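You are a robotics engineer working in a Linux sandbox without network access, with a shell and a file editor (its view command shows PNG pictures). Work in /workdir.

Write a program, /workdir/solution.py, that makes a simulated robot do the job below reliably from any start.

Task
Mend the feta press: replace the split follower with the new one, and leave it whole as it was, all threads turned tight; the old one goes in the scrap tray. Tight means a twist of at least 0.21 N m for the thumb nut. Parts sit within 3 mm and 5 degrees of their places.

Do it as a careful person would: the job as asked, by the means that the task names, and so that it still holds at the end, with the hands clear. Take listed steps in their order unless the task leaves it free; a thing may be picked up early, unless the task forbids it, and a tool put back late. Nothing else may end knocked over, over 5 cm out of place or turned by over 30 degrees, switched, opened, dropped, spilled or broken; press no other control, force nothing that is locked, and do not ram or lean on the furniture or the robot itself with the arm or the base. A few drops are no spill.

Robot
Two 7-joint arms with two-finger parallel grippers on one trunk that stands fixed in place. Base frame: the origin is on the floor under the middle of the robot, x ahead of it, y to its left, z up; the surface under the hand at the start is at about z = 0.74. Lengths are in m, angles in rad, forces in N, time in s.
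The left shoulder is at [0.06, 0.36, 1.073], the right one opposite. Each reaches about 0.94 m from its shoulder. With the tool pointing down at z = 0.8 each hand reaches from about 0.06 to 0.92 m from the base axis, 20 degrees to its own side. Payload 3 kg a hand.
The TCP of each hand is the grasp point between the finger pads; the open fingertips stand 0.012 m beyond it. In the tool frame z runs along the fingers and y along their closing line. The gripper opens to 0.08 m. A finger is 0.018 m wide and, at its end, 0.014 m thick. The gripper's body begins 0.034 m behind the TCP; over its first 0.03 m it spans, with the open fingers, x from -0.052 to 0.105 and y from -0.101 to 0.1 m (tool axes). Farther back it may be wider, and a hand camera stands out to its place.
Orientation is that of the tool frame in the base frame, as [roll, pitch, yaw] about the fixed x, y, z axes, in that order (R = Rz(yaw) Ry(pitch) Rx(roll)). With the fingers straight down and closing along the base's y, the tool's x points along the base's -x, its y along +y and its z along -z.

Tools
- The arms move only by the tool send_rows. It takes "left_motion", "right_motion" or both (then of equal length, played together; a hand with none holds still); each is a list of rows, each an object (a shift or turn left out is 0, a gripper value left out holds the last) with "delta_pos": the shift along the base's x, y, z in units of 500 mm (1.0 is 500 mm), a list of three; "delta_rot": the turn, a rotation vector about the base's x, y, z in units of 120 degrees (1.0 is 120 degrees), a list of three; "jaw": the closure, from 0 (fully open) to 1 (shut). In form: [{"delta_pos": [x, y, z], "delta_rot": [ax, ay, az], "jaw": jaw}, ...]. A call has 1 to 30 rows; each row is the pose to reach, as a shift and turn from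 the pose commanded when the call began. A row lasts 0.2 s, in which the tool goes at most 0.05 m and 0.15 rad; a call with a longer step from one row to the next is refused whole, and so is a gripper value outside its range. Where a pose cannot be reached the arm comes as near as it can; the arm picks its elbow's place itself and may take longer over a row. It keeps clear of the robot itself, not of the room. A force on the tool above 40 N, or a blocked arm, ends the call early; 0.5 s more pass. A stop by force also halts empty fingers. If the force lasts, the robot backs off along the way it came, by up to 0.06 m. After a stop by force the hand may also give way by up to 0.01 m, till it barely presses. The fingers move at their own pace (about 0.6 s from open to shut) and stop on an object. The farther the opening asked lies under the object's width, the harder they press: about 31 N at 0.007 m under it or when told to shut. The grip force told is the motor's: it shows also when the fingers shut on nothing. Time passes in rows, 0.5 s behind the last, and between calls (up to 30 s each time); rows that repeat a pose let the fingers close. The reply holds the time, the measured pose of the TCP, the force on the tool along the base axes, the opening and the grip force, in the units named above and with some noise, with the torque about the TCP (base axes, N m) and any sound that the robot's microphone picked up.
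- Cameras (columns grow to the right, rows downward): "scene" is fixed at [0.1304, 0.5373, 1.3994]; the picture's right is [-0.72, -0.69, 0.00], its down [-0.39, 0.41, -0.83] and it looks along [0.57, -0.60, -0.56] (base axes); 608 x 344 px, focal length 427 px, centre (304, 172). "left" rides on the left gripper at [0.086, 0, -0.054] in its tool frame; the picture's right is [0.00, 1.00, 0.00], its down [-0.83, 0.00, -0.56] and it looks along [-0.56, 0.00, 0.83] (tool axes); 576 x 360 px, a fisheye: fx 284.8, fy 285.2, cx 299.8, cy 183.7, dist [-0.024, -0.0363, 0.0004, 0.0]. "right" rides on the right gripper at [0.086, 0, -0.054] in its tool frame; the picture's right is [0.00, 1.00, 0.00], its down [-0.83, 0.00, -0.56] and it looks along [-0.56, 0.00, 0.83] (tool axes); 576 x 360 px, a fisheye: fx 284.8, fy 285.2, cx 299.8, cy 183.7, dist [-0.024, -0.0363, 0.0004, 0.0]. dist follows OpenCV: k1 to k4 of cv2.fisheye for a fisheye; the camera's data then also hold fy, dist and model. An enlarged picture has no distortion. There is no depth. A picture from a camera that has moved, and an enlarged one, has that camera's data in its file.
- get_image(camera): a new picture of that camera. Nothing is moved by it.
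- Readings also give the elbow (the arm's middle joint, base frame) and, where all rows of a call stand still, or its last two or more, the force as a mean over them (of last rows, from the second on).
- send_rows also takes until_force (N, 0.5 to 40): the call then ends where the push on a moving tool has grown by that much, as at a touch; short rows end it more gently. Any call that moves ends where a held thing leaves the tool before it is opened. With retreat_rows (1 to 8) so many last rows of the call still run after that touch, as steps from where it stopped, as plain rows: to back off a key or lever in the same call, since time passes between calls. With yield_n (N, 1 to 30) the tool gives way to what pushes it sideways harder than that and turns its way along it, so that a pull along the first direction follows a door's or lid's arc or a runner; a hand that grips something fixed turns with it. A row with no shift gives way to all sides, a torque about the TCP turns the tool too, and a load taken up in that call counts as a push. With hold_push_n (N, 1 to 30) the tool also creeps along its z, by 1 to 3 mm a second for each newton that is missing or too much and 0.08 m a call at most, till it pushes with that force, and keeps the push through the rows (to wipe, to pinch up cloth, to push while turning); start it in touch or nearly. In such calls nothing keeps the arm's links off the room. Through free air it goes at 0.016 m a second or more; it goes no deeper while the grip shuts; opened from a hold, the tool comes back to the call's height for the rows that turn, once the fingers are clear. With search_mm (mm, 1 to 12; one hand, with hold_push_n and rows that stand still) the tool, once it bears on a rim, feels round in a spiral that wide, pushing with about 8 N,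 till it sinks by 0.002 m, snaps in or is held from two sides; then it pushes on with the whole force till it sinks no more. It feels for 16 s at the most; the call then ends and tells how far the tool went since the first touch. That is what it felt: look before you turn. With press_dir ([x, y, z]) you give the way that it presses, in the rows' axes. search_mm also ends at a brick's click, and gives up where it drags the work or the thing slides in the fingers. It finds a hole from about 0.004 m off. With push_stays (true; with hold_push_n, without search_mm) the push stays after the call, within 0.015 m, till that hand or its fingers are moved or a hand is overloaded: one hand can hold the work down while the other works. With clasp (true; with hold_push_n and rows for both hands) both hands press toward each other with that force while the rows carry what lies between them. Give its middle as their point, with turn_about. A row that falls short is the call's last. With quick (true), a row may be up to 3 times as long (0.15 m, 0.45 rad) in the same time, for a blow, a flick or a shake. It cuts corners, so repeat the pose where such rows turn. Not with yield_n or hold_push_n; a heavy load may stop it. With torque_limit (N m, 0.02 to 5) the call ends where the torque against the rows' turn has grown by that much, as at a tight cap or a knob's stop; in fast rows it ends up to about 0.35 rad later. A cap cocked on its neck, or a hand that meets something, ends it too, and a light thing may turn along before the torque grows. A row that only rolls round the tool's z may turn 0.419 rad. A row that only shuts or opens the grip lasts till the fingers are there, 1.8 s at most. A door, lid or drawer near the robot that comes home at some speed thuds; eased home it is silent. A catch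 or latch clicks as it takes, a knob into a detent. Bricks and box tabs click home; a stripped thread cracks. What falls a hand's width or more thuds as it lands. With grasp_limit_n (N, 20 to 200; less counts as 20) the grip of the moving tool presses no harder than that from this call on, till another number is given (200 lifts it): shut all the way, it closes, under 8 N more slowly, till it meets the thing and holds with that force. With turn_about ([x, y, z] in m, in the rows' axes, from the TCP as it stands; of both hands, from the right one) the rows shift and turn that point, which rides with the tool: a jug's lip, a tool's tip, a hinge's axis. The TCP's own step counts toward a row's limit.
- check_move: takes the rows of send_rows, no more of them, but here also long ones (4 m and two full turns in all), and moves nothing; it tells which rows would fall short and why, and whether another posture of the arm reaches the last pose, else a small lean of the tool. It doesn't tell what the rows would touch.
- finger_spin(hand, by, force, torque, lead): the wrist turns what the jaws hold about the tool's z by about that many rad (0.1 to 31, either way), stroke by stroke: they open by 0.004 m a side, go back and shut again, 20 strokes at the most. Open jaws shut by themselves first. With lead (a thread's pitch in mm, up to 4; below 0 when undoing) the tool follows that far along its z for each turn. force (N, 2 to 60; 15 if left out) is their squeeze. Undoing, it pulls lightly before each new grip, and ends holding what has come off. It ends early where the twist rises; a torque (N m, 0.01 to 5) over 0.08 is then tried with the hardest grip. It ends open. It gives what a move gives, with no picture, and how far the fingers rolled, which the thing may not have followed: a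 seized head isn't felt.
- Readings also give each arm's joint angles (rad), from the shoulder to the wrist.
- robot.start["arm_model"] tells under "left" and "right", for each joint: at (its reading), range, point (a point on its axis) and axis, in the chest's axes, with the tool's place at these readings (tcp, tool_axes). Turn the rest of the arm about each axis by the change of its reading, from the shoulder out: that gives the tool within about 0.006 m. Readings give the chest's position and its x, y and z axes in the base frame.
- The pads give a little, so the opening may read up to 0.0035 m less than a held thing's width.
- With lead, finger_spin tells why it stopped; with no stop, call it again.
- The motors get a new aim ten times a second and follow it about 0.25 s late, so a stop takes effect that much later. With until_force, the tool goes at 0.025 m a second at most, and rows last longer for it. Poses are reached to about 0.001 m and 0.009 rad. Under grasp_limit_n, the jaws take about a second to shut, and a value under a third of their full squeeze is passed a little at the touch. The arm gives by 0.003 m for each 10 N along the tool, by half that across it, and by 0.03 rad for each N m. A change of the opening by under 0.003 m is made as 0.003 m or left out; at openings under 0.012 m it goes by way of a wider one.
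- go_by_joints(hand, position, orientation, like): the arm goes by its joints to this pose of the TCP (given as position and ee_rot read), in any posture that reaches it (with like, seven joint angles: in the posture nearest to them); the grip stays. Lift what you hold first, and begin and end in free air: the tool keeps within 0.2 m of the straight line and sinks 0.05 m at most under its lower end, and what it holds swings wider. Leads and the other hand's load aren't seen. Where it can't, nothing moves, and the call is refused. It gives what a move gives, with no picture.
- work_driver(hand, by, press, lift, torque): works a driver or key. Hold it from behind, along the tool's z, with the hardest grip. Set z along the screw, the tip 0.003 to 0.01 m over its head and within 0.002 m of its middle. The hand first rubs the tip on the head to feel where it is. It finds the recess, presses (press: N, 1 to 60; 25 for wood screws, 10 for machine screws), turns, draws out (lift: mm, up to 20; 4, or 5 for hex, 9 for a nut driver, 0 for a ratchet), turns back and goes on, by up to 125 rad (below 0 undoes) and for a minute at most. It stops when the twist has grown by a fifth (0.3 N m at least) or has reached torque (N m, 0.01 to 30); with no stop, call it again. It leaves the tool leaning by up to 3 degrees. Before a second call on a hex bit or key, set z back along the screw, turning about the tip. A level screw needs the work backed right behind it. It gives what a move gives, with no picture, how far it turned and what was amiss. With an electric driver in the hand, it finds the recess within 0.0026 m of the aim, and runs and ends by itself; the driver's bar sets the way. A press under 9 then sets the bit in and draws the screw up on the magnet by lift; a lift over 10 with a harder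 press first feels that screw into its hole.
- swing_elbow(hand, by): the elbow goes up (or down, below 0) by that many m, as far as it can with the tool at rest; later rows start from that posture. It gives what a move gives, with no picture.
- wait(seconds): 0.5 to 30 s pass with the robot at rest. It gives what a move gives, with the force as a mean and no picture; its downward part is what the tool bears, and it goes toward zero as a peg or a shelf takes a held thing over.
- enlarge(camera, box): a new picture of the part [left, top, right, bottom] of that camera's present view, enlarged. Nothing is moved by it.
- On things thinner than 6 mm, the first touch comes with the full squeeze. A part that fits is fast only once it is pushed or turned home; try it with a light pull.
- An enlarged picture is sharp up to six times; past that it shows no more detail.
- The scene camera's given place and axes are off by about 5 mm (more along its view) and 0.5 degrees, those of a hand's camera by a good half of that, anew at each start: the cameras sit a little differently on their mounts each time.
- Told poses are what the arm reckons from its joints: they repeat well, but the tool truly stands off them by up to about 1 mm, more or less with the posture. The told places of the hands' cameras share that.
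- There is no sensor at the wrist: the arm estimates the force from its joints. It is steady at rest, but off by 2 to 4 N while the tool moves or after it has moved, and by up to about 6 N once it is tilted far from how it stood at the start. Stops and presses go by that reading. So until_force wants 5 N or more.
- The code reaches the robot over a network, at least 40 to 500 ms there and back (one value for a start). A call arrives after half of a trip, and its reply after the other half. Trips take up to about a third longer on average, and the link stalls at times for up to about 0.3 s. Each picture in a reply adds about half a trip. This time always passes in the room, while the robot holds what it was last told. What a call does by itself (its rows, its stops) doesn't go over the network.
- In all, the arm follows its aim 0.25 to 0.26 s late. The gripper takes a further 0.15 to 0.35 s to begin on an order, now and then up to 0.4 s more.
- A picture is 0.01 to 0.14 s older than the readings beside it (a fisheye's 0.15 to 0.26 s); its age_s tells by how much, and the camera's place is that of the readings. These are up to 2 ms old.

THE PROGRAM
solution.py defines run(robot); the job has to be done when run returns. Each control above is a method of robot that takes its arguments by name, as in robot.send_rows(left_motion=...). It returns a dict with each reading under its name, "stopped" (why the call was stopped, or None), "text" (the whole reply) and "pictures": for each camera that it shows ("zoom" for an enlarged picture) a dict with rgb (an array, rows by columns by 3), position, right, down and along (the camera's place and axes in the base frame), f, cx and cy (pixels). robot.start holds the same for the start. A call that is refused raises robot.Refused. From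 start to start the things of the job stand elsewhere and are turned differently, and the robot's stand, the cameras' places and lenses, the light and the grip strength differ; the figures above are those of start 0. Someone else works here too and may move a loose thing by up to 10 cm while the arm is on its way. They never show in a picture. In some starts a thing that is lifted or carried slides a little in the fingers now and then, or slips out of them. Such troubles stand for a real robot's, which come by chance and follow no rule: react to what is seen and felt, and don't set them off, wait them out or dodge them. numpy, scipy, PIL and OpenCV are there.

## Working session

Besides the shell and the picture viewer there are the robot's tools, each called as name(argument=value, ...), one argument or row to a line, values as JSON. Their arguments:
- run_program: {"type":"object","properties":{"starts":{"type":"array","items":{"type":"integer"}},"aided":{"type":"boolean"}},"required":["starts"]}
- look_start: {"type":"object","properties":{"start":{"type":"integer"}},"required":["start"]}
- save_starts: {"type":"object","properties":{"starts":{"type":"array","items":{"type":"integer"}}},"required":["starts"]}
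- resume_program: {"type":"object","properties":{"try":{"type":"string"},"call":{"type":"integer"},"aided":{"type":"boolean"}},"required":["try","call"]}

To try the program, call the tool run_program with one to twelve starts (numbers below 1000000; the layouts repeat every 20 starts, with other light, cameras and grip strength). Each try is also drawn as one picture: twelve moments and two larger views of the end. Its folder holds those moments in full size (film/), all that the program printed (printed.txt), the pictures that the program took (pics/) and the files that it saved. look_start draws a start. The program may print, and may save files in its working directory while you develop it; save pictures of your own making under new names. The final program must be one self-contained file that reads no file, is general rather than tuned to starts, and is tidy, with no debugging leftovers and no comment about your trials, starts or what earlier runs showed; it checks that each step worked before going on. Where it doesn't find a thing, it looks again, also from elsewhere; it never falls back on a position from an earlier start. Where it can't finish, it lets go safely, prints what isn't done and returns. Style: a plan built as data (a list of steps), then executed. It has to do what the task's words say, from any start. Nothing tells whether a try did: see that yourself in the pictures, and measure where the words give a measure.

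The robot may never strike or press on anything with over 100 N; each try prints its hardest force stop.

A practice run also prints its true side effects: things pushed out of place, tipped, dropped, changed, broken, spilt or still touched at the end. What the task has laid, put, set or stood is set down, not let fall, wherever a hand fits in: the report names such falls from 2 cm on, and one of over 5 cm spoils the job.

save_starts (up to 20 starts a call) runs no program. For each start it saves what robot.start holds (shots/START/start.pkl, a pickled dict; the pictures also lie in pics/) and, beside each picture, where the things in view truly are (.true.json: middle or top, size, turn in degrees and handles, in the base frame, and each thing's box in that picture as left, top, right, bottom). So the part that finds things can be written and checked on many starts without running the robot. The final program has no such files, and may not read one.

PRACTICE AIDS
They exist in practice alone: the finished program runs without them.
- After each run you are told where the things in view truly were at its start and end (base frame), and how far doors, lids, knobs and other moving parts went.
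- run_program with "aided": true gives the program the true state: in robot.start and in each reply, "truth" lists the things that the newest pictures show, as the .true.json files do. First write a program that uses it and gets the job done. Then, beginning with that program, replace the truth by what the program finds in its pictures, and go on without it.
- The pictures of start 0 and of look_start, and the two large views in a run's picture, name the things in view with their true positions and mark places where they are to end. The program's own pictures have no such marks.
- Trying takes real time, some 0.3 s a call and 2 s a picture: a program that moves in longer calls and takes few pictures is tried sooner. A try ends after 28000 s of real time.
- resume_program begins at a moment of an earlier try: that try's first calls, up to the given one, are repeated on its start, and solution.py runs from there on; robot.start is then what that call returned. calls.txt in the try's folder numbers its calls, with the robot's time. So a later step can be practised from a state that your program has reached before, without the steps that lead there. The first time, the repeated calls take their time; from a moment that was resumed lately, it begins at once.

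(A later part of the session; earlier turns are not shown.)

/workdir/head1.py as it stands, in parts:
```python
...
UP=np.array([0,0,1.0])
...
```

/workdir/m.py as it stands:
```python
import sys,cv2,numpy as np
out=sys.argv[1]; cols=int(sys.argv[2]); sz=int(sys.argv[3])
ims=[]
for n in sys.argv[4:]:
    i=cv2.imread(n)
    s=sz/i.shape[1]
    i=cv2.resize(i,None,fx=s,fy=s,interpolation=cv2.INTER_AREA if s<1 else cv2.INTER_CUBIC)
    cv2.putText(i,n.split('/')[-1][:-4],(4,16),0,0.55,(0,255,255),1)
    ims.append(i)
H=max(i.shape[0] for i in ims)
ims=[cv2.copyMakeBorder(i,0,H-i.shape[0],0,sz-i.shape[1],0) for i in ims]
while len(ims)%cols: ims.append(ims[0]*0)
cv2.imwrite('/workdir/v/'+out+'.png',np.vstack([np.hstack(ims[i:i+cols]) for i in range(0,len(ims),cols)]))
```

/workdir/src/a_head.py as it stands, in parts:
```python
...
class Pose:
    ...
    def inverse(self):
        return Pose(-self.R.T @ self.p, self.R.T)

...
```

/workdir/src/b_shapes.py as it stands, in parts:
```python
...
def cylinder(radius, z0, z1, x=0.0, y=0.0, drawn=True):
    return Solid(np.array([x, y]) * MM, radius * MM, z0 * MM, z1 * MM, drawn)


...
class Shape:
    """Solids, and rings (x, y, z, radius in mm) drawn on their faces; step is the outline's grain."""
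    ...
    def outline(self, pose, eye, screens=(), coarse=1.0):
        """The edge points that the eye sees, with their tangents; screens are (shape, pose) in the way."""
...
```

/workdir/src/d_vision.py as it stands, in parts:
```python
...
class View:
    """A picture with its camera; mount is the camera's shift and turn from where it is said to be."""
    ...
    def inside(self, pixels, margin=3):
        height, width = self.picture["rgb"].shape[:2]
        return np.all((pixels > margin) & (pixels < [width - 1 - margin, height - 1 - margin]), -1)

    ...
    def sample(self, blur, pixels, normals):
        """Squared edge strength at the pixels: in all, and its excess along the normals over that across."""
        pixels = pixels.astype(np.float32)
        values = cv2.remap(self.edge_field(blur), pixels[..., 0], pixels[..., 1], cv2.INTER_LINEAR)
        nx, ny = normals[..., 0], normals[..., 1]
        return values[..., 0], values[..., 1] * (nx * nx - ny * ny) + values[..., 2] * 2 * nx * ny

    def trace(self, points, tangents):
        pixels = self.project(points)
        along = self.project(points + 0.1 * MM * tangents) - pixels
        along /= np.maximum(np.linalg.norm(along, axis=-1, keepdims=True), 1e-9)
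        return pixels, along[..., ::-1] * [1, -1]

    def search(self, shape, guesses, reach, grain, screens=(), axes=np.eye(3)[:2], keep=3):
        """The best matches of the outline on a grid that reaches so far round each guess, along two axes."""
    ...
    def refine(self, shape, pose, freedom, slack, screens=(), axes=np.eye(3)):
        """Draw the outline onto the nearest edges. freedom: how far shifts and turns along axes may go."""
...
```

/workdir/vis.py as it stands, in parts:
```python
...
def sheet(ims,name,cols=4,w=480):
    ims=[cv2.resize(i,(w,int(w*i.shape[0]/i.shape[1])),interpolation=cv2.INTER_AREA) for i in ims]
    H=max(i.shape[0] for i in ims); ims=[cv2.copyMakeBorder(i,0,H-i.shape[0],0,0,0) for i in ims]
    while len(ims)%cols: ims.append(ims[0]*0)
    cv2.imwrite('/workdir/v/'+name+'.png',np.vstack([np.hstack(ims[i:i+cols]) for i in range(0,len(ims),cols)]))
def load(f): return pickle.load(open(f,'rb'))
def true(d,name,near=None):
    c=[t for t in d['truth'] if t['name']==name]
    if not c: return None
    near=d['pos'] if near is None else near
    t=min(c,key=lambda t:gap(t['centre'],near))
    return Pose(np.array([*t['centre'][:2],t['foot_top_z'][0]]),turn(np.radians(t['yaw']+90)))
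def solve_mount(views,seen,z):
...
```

```bash
cd /workdir; ls runs/008_start12 | grep pkl | tr '\n' ' '; echo; python3 m.py a 6 320 $(ls runs/008_start12/*.jpg | head -48); cat aided1.py | sed -n 1,140p
```

```text
001_l_survey.pkl 002_r_survey.pkl 003_r_calib.pkl 004_r_calib.pkl 005_r_calib.pkl 006_r_calib.pkl 007_r_calib.pkl 008_r_nut_wide.pkl 009_r_nut_look.pkl 010_r_nut_held.pkl 011_l_calib.pkl 012_l_calib.pkl 013_l_calib.pkl 014_l_calib.pkl 015_l_calib.pkl 016_l_nut_wide.pkl 017_l_nut_look.pkl 018_l_nut_held.pkl 019_r_spacer_wide.pkl 020_r_spacer_look.pkl 021_r_spacer_held.pkl 022_l_spacer_wide.pkl 023_l_spacer_look.pkl 024_l_spacer_held.pkl 025_l_crossbar_wide.pkl 026_l_crossbar_look.pkl 027_l_bar_scene.pkl 028_l_crossbar_held.pkl 029_l_bar_held_wide.pkl 030_l_follower_wide.pkl 031_l_follower_look.pkl 032_l_fol_scene.pkl 033_l_follower_held.pkl 034_l_old_held_wide.pkl 035_l_tray_wide.pkl 036_l_tray_done.pkl 037_r_hoop_wide.pkl 038_r_hoop.pkl 039_r_follower_wide.pkl 040_r_follower_look.pkl 041_r_follower_held.pkl 042_r_hoop_held_wide.pkl 043_r_follower_held.pkl 044_r_new_in.pkl 045_l_studs_wide.pkl 046_l_crossbar_wide.pkl 047_l_crossbar_look.pkl 048_l_crossbar_held.pkl 049_l_bar_over_wide.pkl 050_l_bar_on.pkl 051_r_spacer_wide.pkl 052_r_spacer_look.pkl 053_r_stud.pkl 054_r_spacer_held.pkl 055_r_spacer_on.pkl 056_l_spacer_wide.pkl 057_l_spacer_look.pkl 058_l_stud.pkl 059_l_spacer_held.pkl 060_l_spacer_on.pkl 061_r_nut_wide.pkl 062_r_nut_look.pkl 063_r_stud2.pkl 064_r_nut_held.pkl 065_r_nut_on.pkl 066_l_nut_wide.pkl 067_l_nut_look.pkl 068_l_stud2.pkl 069_l_nut_held.pkl 070_l_nut_on.pkl 
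import numpy as np, cv2, pickle
from scipy.spatial.transform import Rotation as Rot
UP=np.array([0,0,1.0])
def down(yaw=0.0, lean=0.0):
    return Rot.from_euler('z', yaw) * Rot.from_euler('y', lean) * Rot.from_euler('xyz', [np.pi, 0, np.pi])
def project(pic,P):
    P=np.asarray(P,float)-pic['position']
    x,y,z=P@pic['right'],P@pic['down'],P@pic['along']
    if pic.get('model')=='fisheye':
        r=np.hypot(x,y); th=np.arctan2(r,z); k=pic['dist']
        td=th*(1+k[0]*th**2+k[1]*th**4+k[2]*th**6+k[3]*th**8)
        sc=td/np.maximum(r,1e-9)
        return np.stack([pic['cx']+pic['f']*x*sc,pic['cy']+pic['fy']*y*sc],-1)
    return np.stack([pic['cx']+pic['f']*x/z,pic['cy']+pic.get('fy',pic['f'])*y/z],-1)
class Arm:
    n=0
    def __init__(s,robot,h):
        s.r=robot; s.h=h; s.o=robot.start; s.sync(); s.lens=robot.start['pictures'][h]
    def sync(s): s.p=s.pos.copy(); s.R=s.rot
    @property
    def pos(s): return np.array(s.o[s.h+'_position'])
    @property
    def rot(s): return Rot.from_euler('xyz',s.o[s.h+'_ee_rot'])
    def say(s,tag):
        o=s.o;h=s.h
        keep=[l for l in o['text'].split('\n') if not any(l.startswith(k) for k in ('left','right','chest','time','truth'))]
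        print(tag,h,'t',o['time'],'p',o[h+'_position'],'r',o[h+'_ee_rot'],'F',o[h+'_force'],'w',o[h+'_grip_width'],o[h+'_grip_force'],'|',' / '.join(keep)[:200])
    def go(s,p=None,R=None,jaw=None,step=0.04,hold=0,**kw):
        p=s.p if p is None else np.array(p,float); R=s.R if R is None else R
        d=p-s.p; w=(R*s.R.inv()).as_rotvec()
        n=int(min(30-hold,max(1,np.ceil(np.linalg.norm(d)/step),np.ceil(np.linalg.norm(w)/0.14))))
        rows=[]
        for i in list(range(1,n+1))+[n]*hold:
            row={'delta_pos':list(d*i/n/0.5),'delta_rot':list(w*i/n/np.radians(120))}
            if jaw is not None: row['jaw']=jaw
            rows.append(row)
        s.o=s.r.send_rows(**{s.h+'_motion':rows},**kw)
        if s.o['stopped']: s.sync(); s.say('STOP')
        else: s.p,s.R=p,R
        if np.linalg.norm(s.pos-s.p)>0.002: s.say('SHORT %s'%s.p)
        return s.o['stopped']
    def over(s,p,R,z=0.97,jaw=None):
        if s.p[2]<z-0.001: s.go([s.p[0],s.p[1],z])
        s.go([p[0],p[1],max(z,p[2])],R,jaw)
        if p[2]<z: s.go(p)
    def snap(s,tag,P=None,rad=0.03,cam=None):
        if P is None:
            o=s.r.get_image(camera=cam or s.h); pic=o['pictures'][cam or s.h]
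        else:
            if cam: L=s.r.start['pictures'][cam]
            else:
                M=s.rot.as_matrix(); L=dict(s.lens,position=s.pos+M@[0.086,0,-0.054],right=M@[0,1,0],down=M@[-0.827,0,-0.562],along=M@[-0.562,0,0.827])
            u=project(L,P); k=L['f']*rad/np.linalg.norm(P-L['position']); H,W=L['rgb'].shape[:2]
            box=[int(max(0,u[0]-k)),int(max(0,u[1]-k)),int(min(W,u[0]+k)),int(min(H,u[1]+k))]
            try: o=s.r.enlarge(camera=cam or s.h,box=box)
            except s.r.Refused as e: print('refused',tag,e); return
            pic=o['pictures']['zoom']
        Arm.n+=1
        name=f'{Arm.n:03d}_{s.h[0]}_{tag}'
        pickle.dump(dict(pic=pic,pos=s.pos,rot=s.rot.as_matrix(),width=s.o[s.h+'_grip_width'],truth=o.get('truth'),keys=list(o.keys())),open(name+'.pkl','wb'))
        cv2.imwrite(name+'.jpg',pic['rgb'][:,:,::-1])
        return o.get('truth')
    def spin(s,**kw):
        s.o=s.r.finger_spin(hand=s.h,**kw); s.sync(); s.say('spin'); return s.o['stopped']
def jaw(w): return 1-w/0.08
def near(T,name,p):
    c=[t for t in T if t['name']==name]
    if not c: print('not seen',name); return np.array(p)
    t=min(c,key=lambda t:np.linalg.norm(np.array(t['centre'])-p))
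    print('   true',name,t['centre'],t['yaw'],t['tilt'],'d',np.round((np.array(t['centre'])-p)*1000,1))
    return np.array(t['centre'])
def run(robot):
    L,R=Arm(robot,'left'),Arm(robot,'right')
    side={L:1,R:-1}
    rest=lambda a: a.over([0.45,0.42*side[a],1.05],down(),z=1.0)
    T=[]
    for a in (L,R):
        a.go([0.45,0.2*side[a],1.1],down())
    for a in (L,R): T+=a.snap('survey')
    get=lambda n:[t for t in T if t['name']==n][0]
    C=np.array(get('press base')['centre']); C[2]=0; yaw=np.radians(get('press base')['yaw']+90)
    ax=np.array([-np.sin(yaw),np.cos(yaw),0])
    front=get('press board')['centre'][0]-0.13
    stud={a:C+side[a]*0.075*ax for a in (L,R)}
    parkn={a:np.array([front-0.05,C[1]+side[a]*0.22,0]) for a in (L,R)}
    parks={a:np.array([front-0.05,C[1]+side[a]*0.15,0]) for a in (L,R)}
    parkb=np.array([min(front-0.05,C[0]-0.18),C[1],0])
    Z=lambda p,z:np.array([p[0],p[1],z])
    def grab(a,name,p,top,zc,zg,Rr,w,rad=0.035):
        a.over(Z(p,top+0.05),Rr,jaw=jaw(w),z=0.97)
        a.snap(name.split()[-1]+'_wide')
        p=near(a.snap(name.split()[-1]+'_look',Z(p,zc),rad),name,Z(p,zc))
        a.go(Z(p,top+0.02)); a.go(Z(p,zg),step=0.005,until_force=10)
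        a.go(jaw=1); a.say('grip '+name)
        return p
    def inhand(a,name,off,rad=0.03):
        return near(a.snap(name.split()[-1]+'_held',a.pos-UP*off,rad),name,a.pos-UP*off)-a.pos
    def put(a,name,p,z,Rr,w,zt=0.97):
        a.over(Z(p,z+0.012),Rr,z=zt); a.go(Z(p,z-0.006),step=0.002,until_force=6); a.go(jaw=jaw(w)); a.say('put '+name); a.go(a.p+UP*0.05)
    rest(L)
    for a in (R,L):
        for y,z in ((0,0.96),(-1.4*side[a],0.94),(-2.6*side[a],0.99),(-1.3*side[a],1.02),(0.7*side[a],0.93)):
            a.over(Z(stud[a],z),down(y),z=0.95); a.snap('calib',Z(stud[a],0.905),0.03)
        grab(a,'thumb nut',stud[a],0.911,0.903,0.909,down(),0.055)
        for i in range(5):
            if a.spin(by=-31,force=25,torque=1.0,lead=-1.25): break
        a.go(a.p+UP*0.03,step=0.01); inhand(a,'thumb nut',0.006)
        a.go(R=down(-1.3*side[a])); a.go(R=down())
        put(a,'thumb nut',parkn[a],0.754,down(),0.055); rest(a)
    for a in (R,L):
        grab(a,'nylon spacer',stud[a],0.907,0.885,0.891,down(),0.045)
        a.go(a.p+UP*0.05,step=0.01); inhand(a,'nylon spacer',0.006)
        put(a,'nylon spacer',parks[a],0.756,down(),0.045); rest(a)
    a=R if C[1]<0.03 else L; barhand=a; Rb=down(yaw-side[a]*np.pi/2)
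    grab(a,'crossbar',C,0.907,0.867,0.875,Rb,0.055,0.1); a.snap('bar_scene',Z(C,0.9),0.13,'scene')
    a.go(a.p+UP*0.07,step=0.008); inhand(a,'crossbar',0.008,0.1); a.snap('bar_held_wide')
    put(a,'crossbar',parkb,0.756,down(-side[a]*np.pi/2),0.055); rest(a)
    a=L; Rf=down(yaw-side[a]*1.0)
    grab(a,'split follower',C,0.907,0.83,0.847,Rf,0.055,0.08); a.snap('fol_scene',Z(C,0.9),0.13,'scene')
    a.go(a.p+UP*0.16,step=0.01); inhand(a,'split follower',0.033,0.07); a.snap('old_held_wide')
    tray=np.array(get('scrap tray')['centre'])
    a.over(Z(tray,1.0),down(),z=1.0); tray=near(a.snap('tray_wide'),'scrap tray',tray)
    put(a,'split follower',tray,0.831,down(),0.055,1.0); a.snap('tray_done'); rest(a)
    a=R; Rf=down(yaw-side[a]*1.0)
    a.over(Z(C,0.97),Rf); a.snap('hoop_wide'); a.snap('hoop',Z(C,0.82),0.075)
    grab(a,'new follower',np.array(get('new follower')['centre']),0.839,0.794,0.827,down(),0.055,0.08)
    a.go(a.p+UP*0.18,step=0.02); d=inhand(a,'new follower',0.033,0.07)
    a.over(Z(C,0.93),Rf,z=1.0); a.snap('hoop_held_wide'); d=inhand(a,'new follower',0.033,0.08)
    a.go(Z(C-d,0.915)); a.go(Z(C-d,0.84),step=0.004,until_force=8); a.go(jaw=jaw(0.055)); a.say('follower in'); a.go(a.p+UP*0.12); near(a.snap('new_in',Z(C,0.83),0.08),'new follower',Z(C,0.814))
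    if barhand is not a: rest(a)
    a=barhand
    a.over(Z(C,0.97),Rb); a.snap('studs_wide')
    grab(a,'crossbar',parkb,0.756,0.748,0.756,down(-side[a]*np.pi/2),0.055,0.1)
    a.over(Z(C,0.95),Rb); d=inhand(a,'crossbar',0.008,0.1); a.snap('bar_over_wide')
    a.go(Z(C-d,0.93)); a.go(Z(C-d,0.868),step=0.003,until_force=8); a.go(jaw=jaw(0.055)); a.say('bar on'); a.go(a.p+UP*0.08); near(a.snap('bar_on'),'crossbar',Z(C,0.867)); rest(a)
    for a in (R,L):
        grab(a,'nylon spacer',parks[a],0.76,0.75,0.756,down(),0.045)
        a.over(Z(stud[a],0.955),down()); a.snap('stud',Z(stud[a],0.895),0.035); d=inhand(a,'nylon spacer',0.006)
        a.go(Z(stud[a]-d,0.928)); a.go(Z(stud[a]-d,0.885),step=0.003,until_force=8); a.go(jaw=jaw(0.045)); a.say('spacer on'); a.go(a.p+UP*0.06); near(a.snap('spacer_on',Z(stud[a],0.89),0.035),'nylon spacer',Z(stud[a],0.885)); rest(a)
    for a in (R,L):
```

View /workdir/v/a.png

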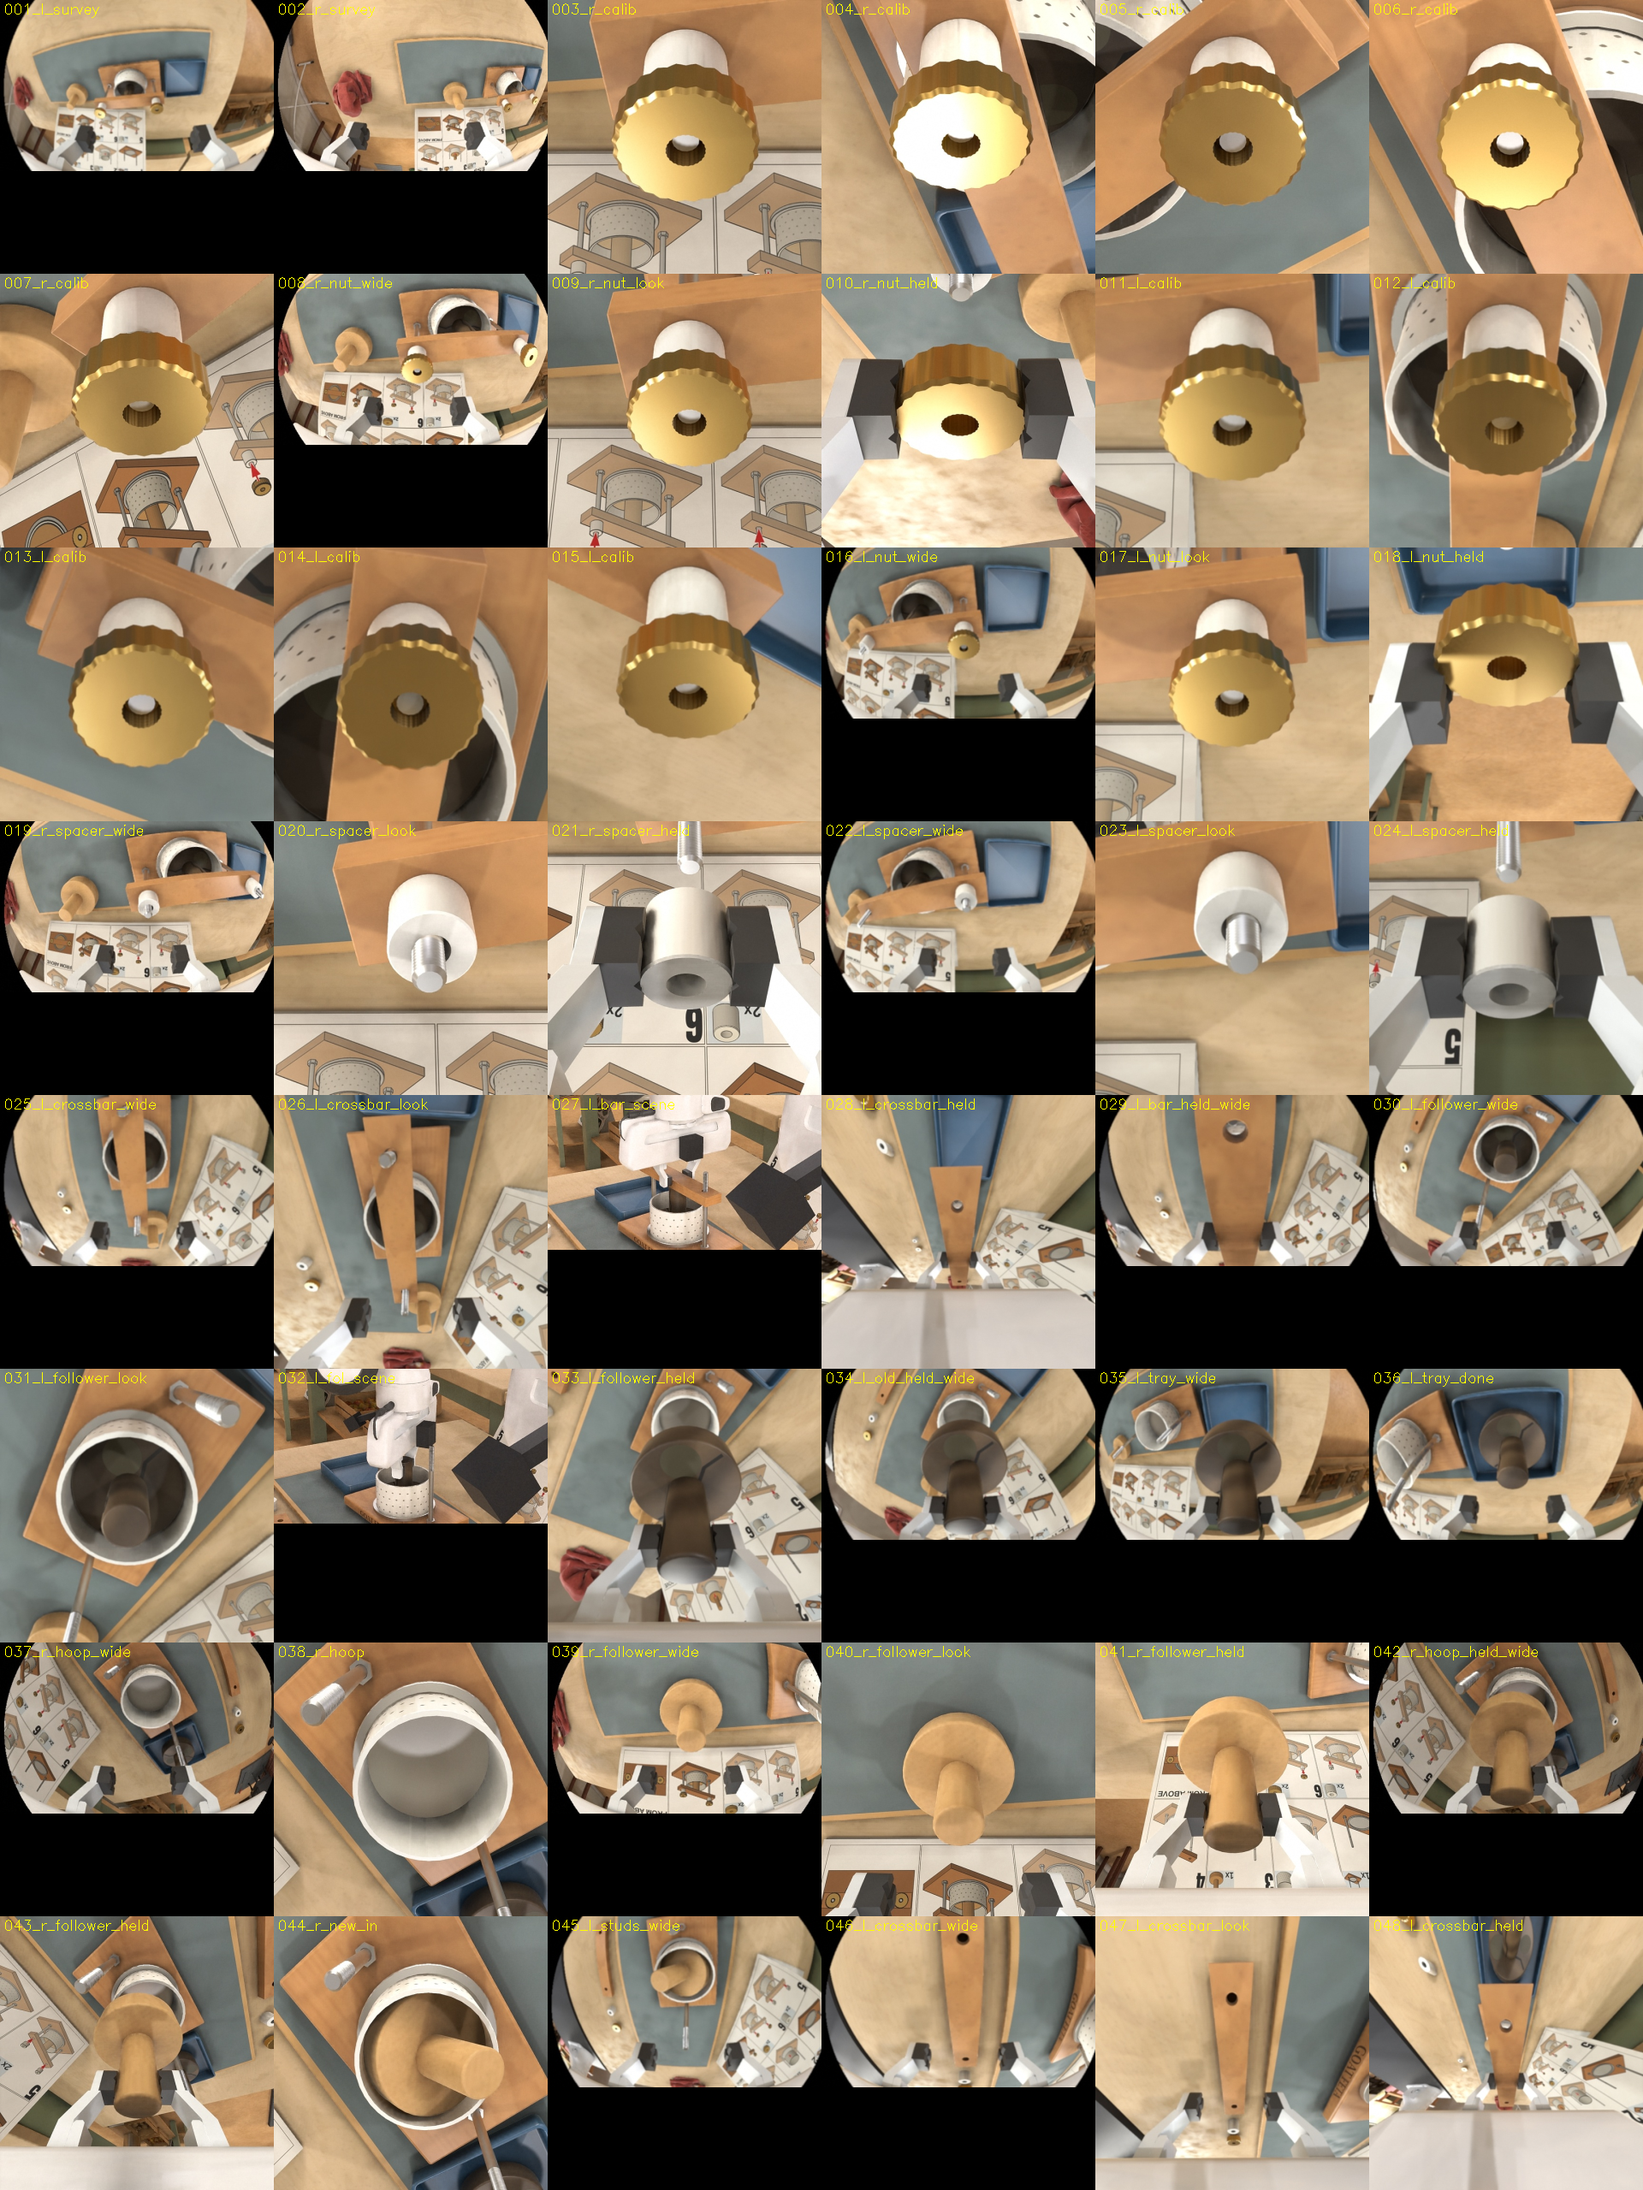

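```bash
cd /workdir; cat > t2.py <<'E'
from vis import *
import time
data={}
for s in (12,15,18):
  for h in 'rl':
    data[s,h]=[load(f) for f in sorted(glob.glob(f'runs/008_start{s}/*_{h}_calib.pkl'))]
views={k:[View(d['pic']) for d in v] for k,v in data.items()}
def trial(N,name):
  out=[];sup=[];bias=[];res=[]
  for k in data:
    P=[]
    for d,v in zip(data[k],views[k]):
        T=true(d,'thumb nut')
        if 'c' not in d: d['c']=v.search(NUT,[T],0.012,0.001)[0]
        fit=v.refine(N,d['c'],[.01,.01,.01,0,0,0],0.002); fit=v.refine(N,fit.pose,[.01,.01,.01,0,0,0],0.0005)
        P.append(fit.pose.p+UP*0.016); sup.append(fit.support)
    m,p,r=solve_mount(views[k],P,0.911); bias.append((p-T.p)[:2]*1000); res.append(np.linalg.norm(r,axis=1)*.25)
    for v,Pk in zip(views[k],P):
        v2=View(v.picture,m); q=v2.camera(v.camera.inverse()(Pk)); out.append((np.linalg.norm(q-v2.eye)/np.linalg.norm(p-v2.eye)-1)*100)
  print(name,'range %.2f+-%.2f'%(np.mean(out),np.std(out)),'sup %.3f'%np.mean(sup),'bias',np.round(np.mean(bias,0),2),np.round(np.std(bias,0),2),'res %.2f'%np.mean(res))
for r in (15.6,15.8):
  for z0,z1 in ((5.5,15.4),(5.5,16),(5,15.7),(6.5,15.7),(6,15.7)):
    trial(Shape([cylinder(r,z0,z1),cylinder(9,0,z0)],[(0,0,16,4.2)]),(r,z0,z1))
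for rh in (4.0,4.4):
    trial(Shape([cylinder(15.8,5.5,15.7),cylinder(9,0,5.5)],[(0,0,16,rh)]),('hole',rh))
E
time python3 t2.py; python3 - <<'E'
import sys; sys.path.insert(0,'/workdir')
from vis import *
ims=[cv2.resize(load(f'/workdir/runs/008_start12/{n}.pkl')['pic']['rgb'][:,:,::-1],None,fx=1.4,fy=1.4) for n in ('007_r_calib','010_r_nut_held','021_r_spacer_held','020_r_spacer_look')]
sheet(ims,'a',2,800)
E
```

```text
(15.6, 5.5, 15.4) range -1.18+-0.66 sup 0.627 bias [-0.99 -0.33] [0.14 0.4 ] res 0.41
(15.6, 5.5, 16) range -0.19+-1.60 sup 0.514 bias [-0.94 -0.36] [0.15 0.43] res 0.45
(15.6, 5, 15.7) range -0.18+-1.83 sup 0.542 bias [-0.99 -0.35] [0.16 0.43] res 0.48
(15.6, 6.5, 15.7) range -1.22+-1.25 sup 0.626 bias [-1.   -0.26] [0.15 0.43] res 0.49
(15.6, 6, 15.7) range -0.85+-1.17 sup 0.597 bias [-0.96 -0.31] [0.14 0.43] res 0.43
(15.8, 5.5, 15.4) range -0.64+-0.76 sup 0.639 bias [-0.96 -0.35] [0.14 0.41] res 0.35
(15.8, 5.5, 16) range 0.49+-1.02 sup 0.504 bias [-0.94 -0.38] [0.18 0.44] res 0.42
(15.8, 5, 15.7) range 0.14+-1.69 sup 0.539 bias [-0.93 -0.35] [0.22 0.44] res 0.46
(15.8, 6.5, 15.7) range -0.72+-1.17 sup 0.635 bias [-0.98 -0.29] [0.16 0.45] res 0.43
(15.8, 6, 15.7) range -0.32+-1.11 sup 0.611 bias [-0.91 -0.31] [0.15 0.45] res 0.38
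('hole', 4.0) range -0.16+-0.95 sup 0.541 bias [-0.94 -0.29] [0.22 0.39] res 0.38
('hole', 4.4) range 0.37+-0.65 sup 0.577 bias [-0.87 -0.38] [0.12 0.46] res 0.34
real	0m13.309s
user	0m12.876s
sys	0m0.403s
```

View /workdir/v/a.png

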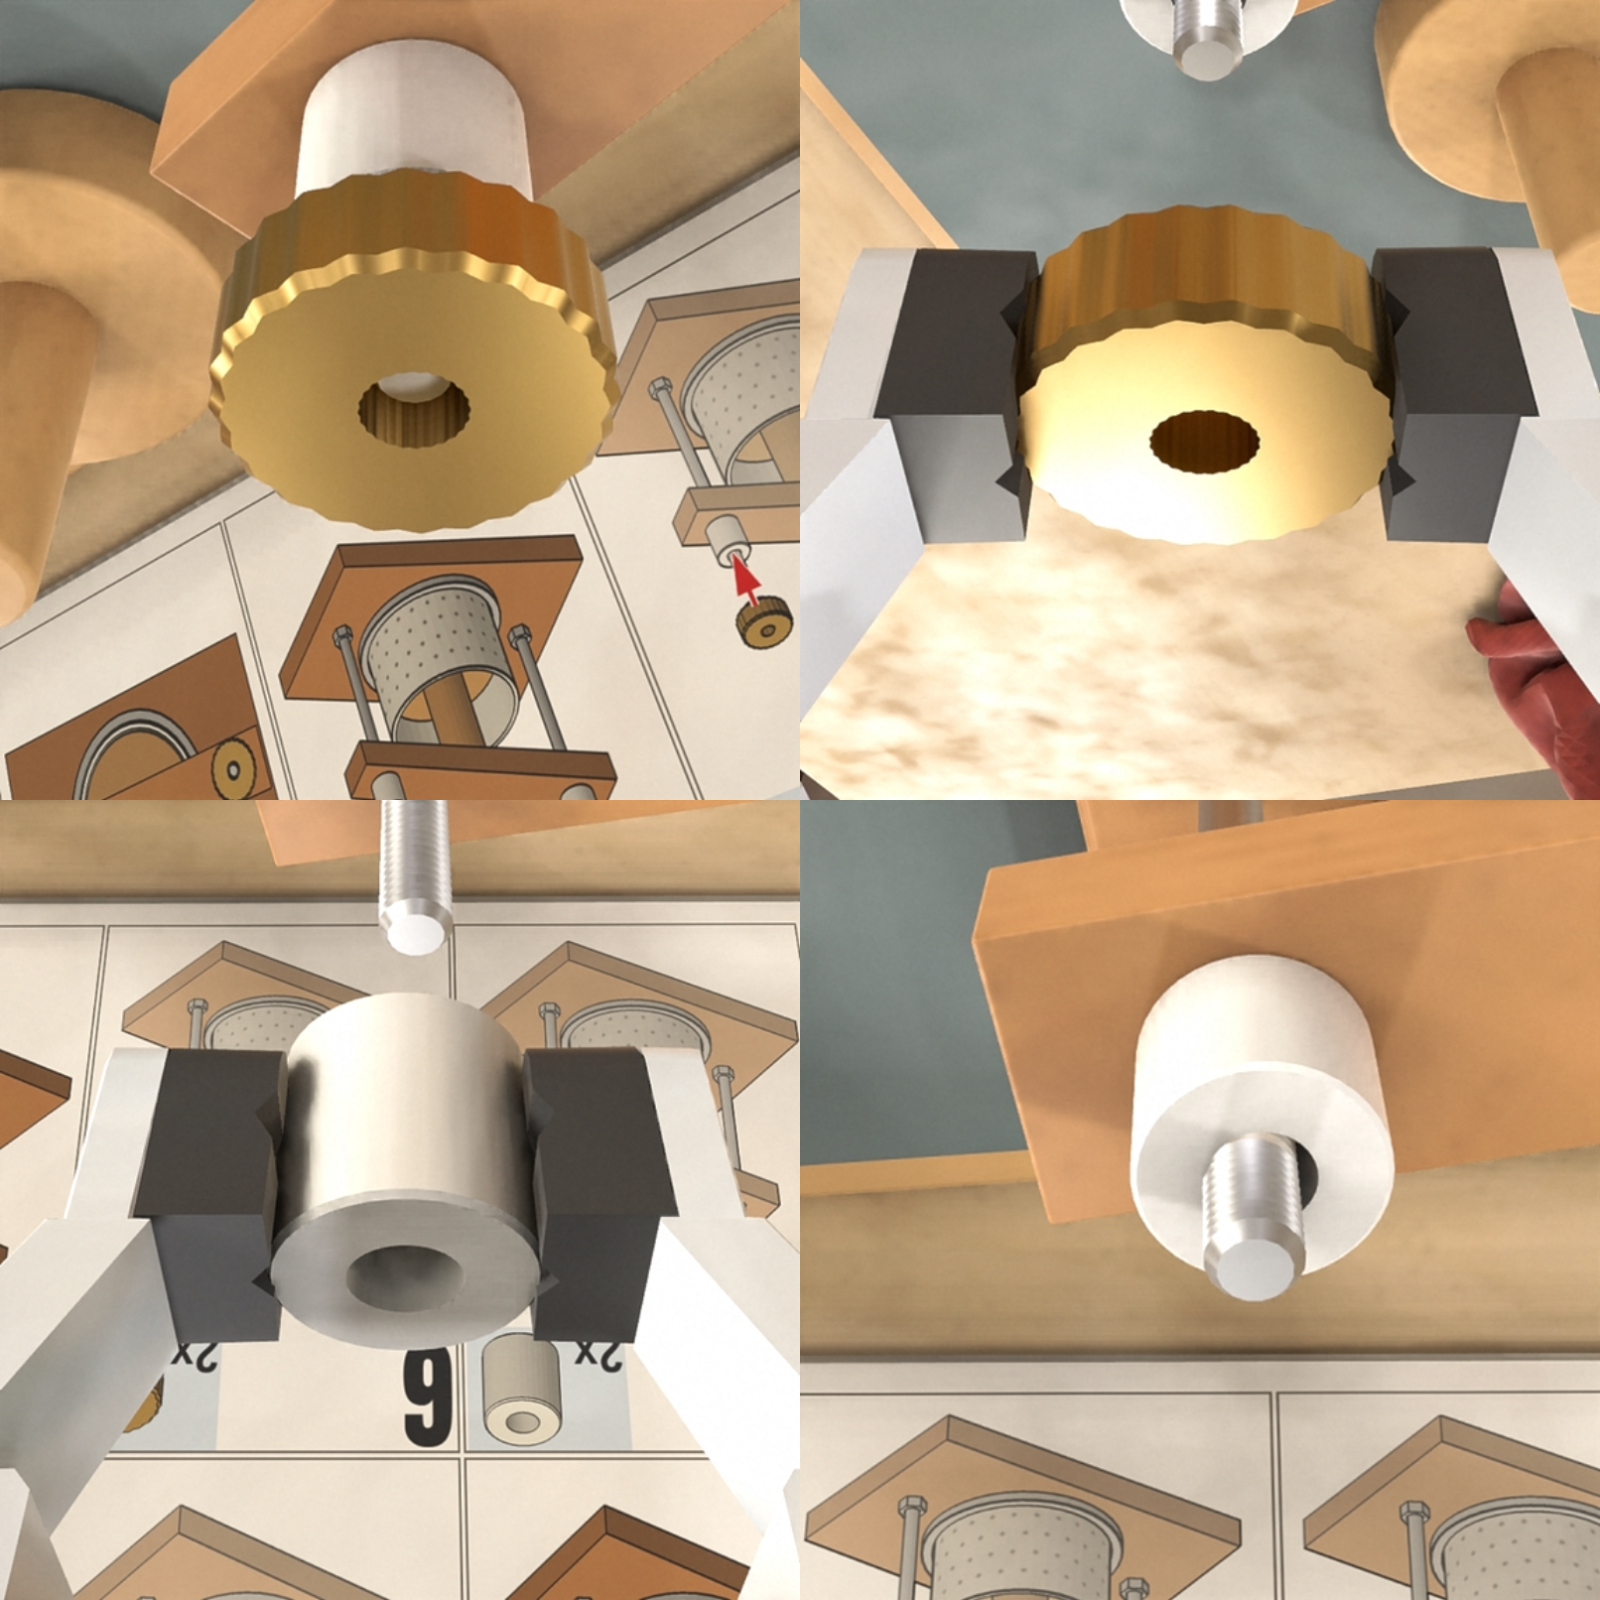

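```bash
cd /workdir; cat >> vis.py <<'E'
def sharp(v,shape,pose,screens=()):
    pts,tan=shape.outline(pose,v.eye,screens); px,n=v.trace(pts,tan); ok=v.inside(px)
    e,x=v.sample(1.5 if v.picture.get('model')!='fisheye' else 1.0,px[ok][None],n[ok][None])
    return np.mean(np.log1p(np.sqrt(np.maximum(x,0))))
def tune(make,par,steps,cases,rounds=2):
    "cases: [view,pose,freedom,screens]"
    def score(p,keep=False):
        sh=make(*p); t=0
        for c in cases:
            f=c[0].refine(sh,c[1],c[2],0.0005,c[3]); t+=sharp(c[0],sh,f.pose,c[3])
            if keep: c[1]=f.pose
        return t/len(cases)
    par=list(par); best=score(par,True); best=score(par)
    for r in range(rounds):
        for i,st in enumerate(steps):
            if not st: continue
            for sg in (1,-1):
                moved=False
                while True:
                    q=list(par); q[i]+=sg*st/2**r; s=score(q)
                    if s>best: best,par,moved=s,q,True
                    else: break
                if moved: break
        score(par,True); best=score(par)
        print(np.round(par,2),round(best,3),flush=True)
    return par
E
cat > t3.py <<'E'
exec(open('t2.py').read().split('for r in (15.6')[0])
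trial(NUT,'old')
mk=lambda r,z0,z1,rt,rh:Shape([cylinder(r,z0,z1),cylinder(9,0,z0),cylinder(rt-.3,z1,15.9,drawn=False)],[(0,0,16,rh),(0,0,16,rt)])
cases=[[v,v.refine(NUT,d['c'],[.01,.01,.01,0,0,0],0.002).pose,[.01,.01,.01,0,0,0],()] for k in data for d,v in list(zip(data[k],views[k]))[::2]]
p=tune(mk,[15.8,6,15,14.9,4.3],[0,.4,.4,.2,.1],cases)
trial(mk(*p),p)
E
time python3 t3.py
```

```text
old range -1.18+-0.66 sup 0.627 bias [-0.99 -0.33] [0.14 0.4 ] res 0.41
[15.8  6.  15.  14.7  4.3] 2.21
[15.8  6.4 15.  14.8  4.3] 2.231
[15.8, 6.4, 15, 14.8, 4.3] range -0.74+-0.36 sup 0.758 bias [-0.97 -0.35] [0.13 0.42] res 0.35
real	0m12.666s
user	0m12.466s
sys	0m0.367s
```

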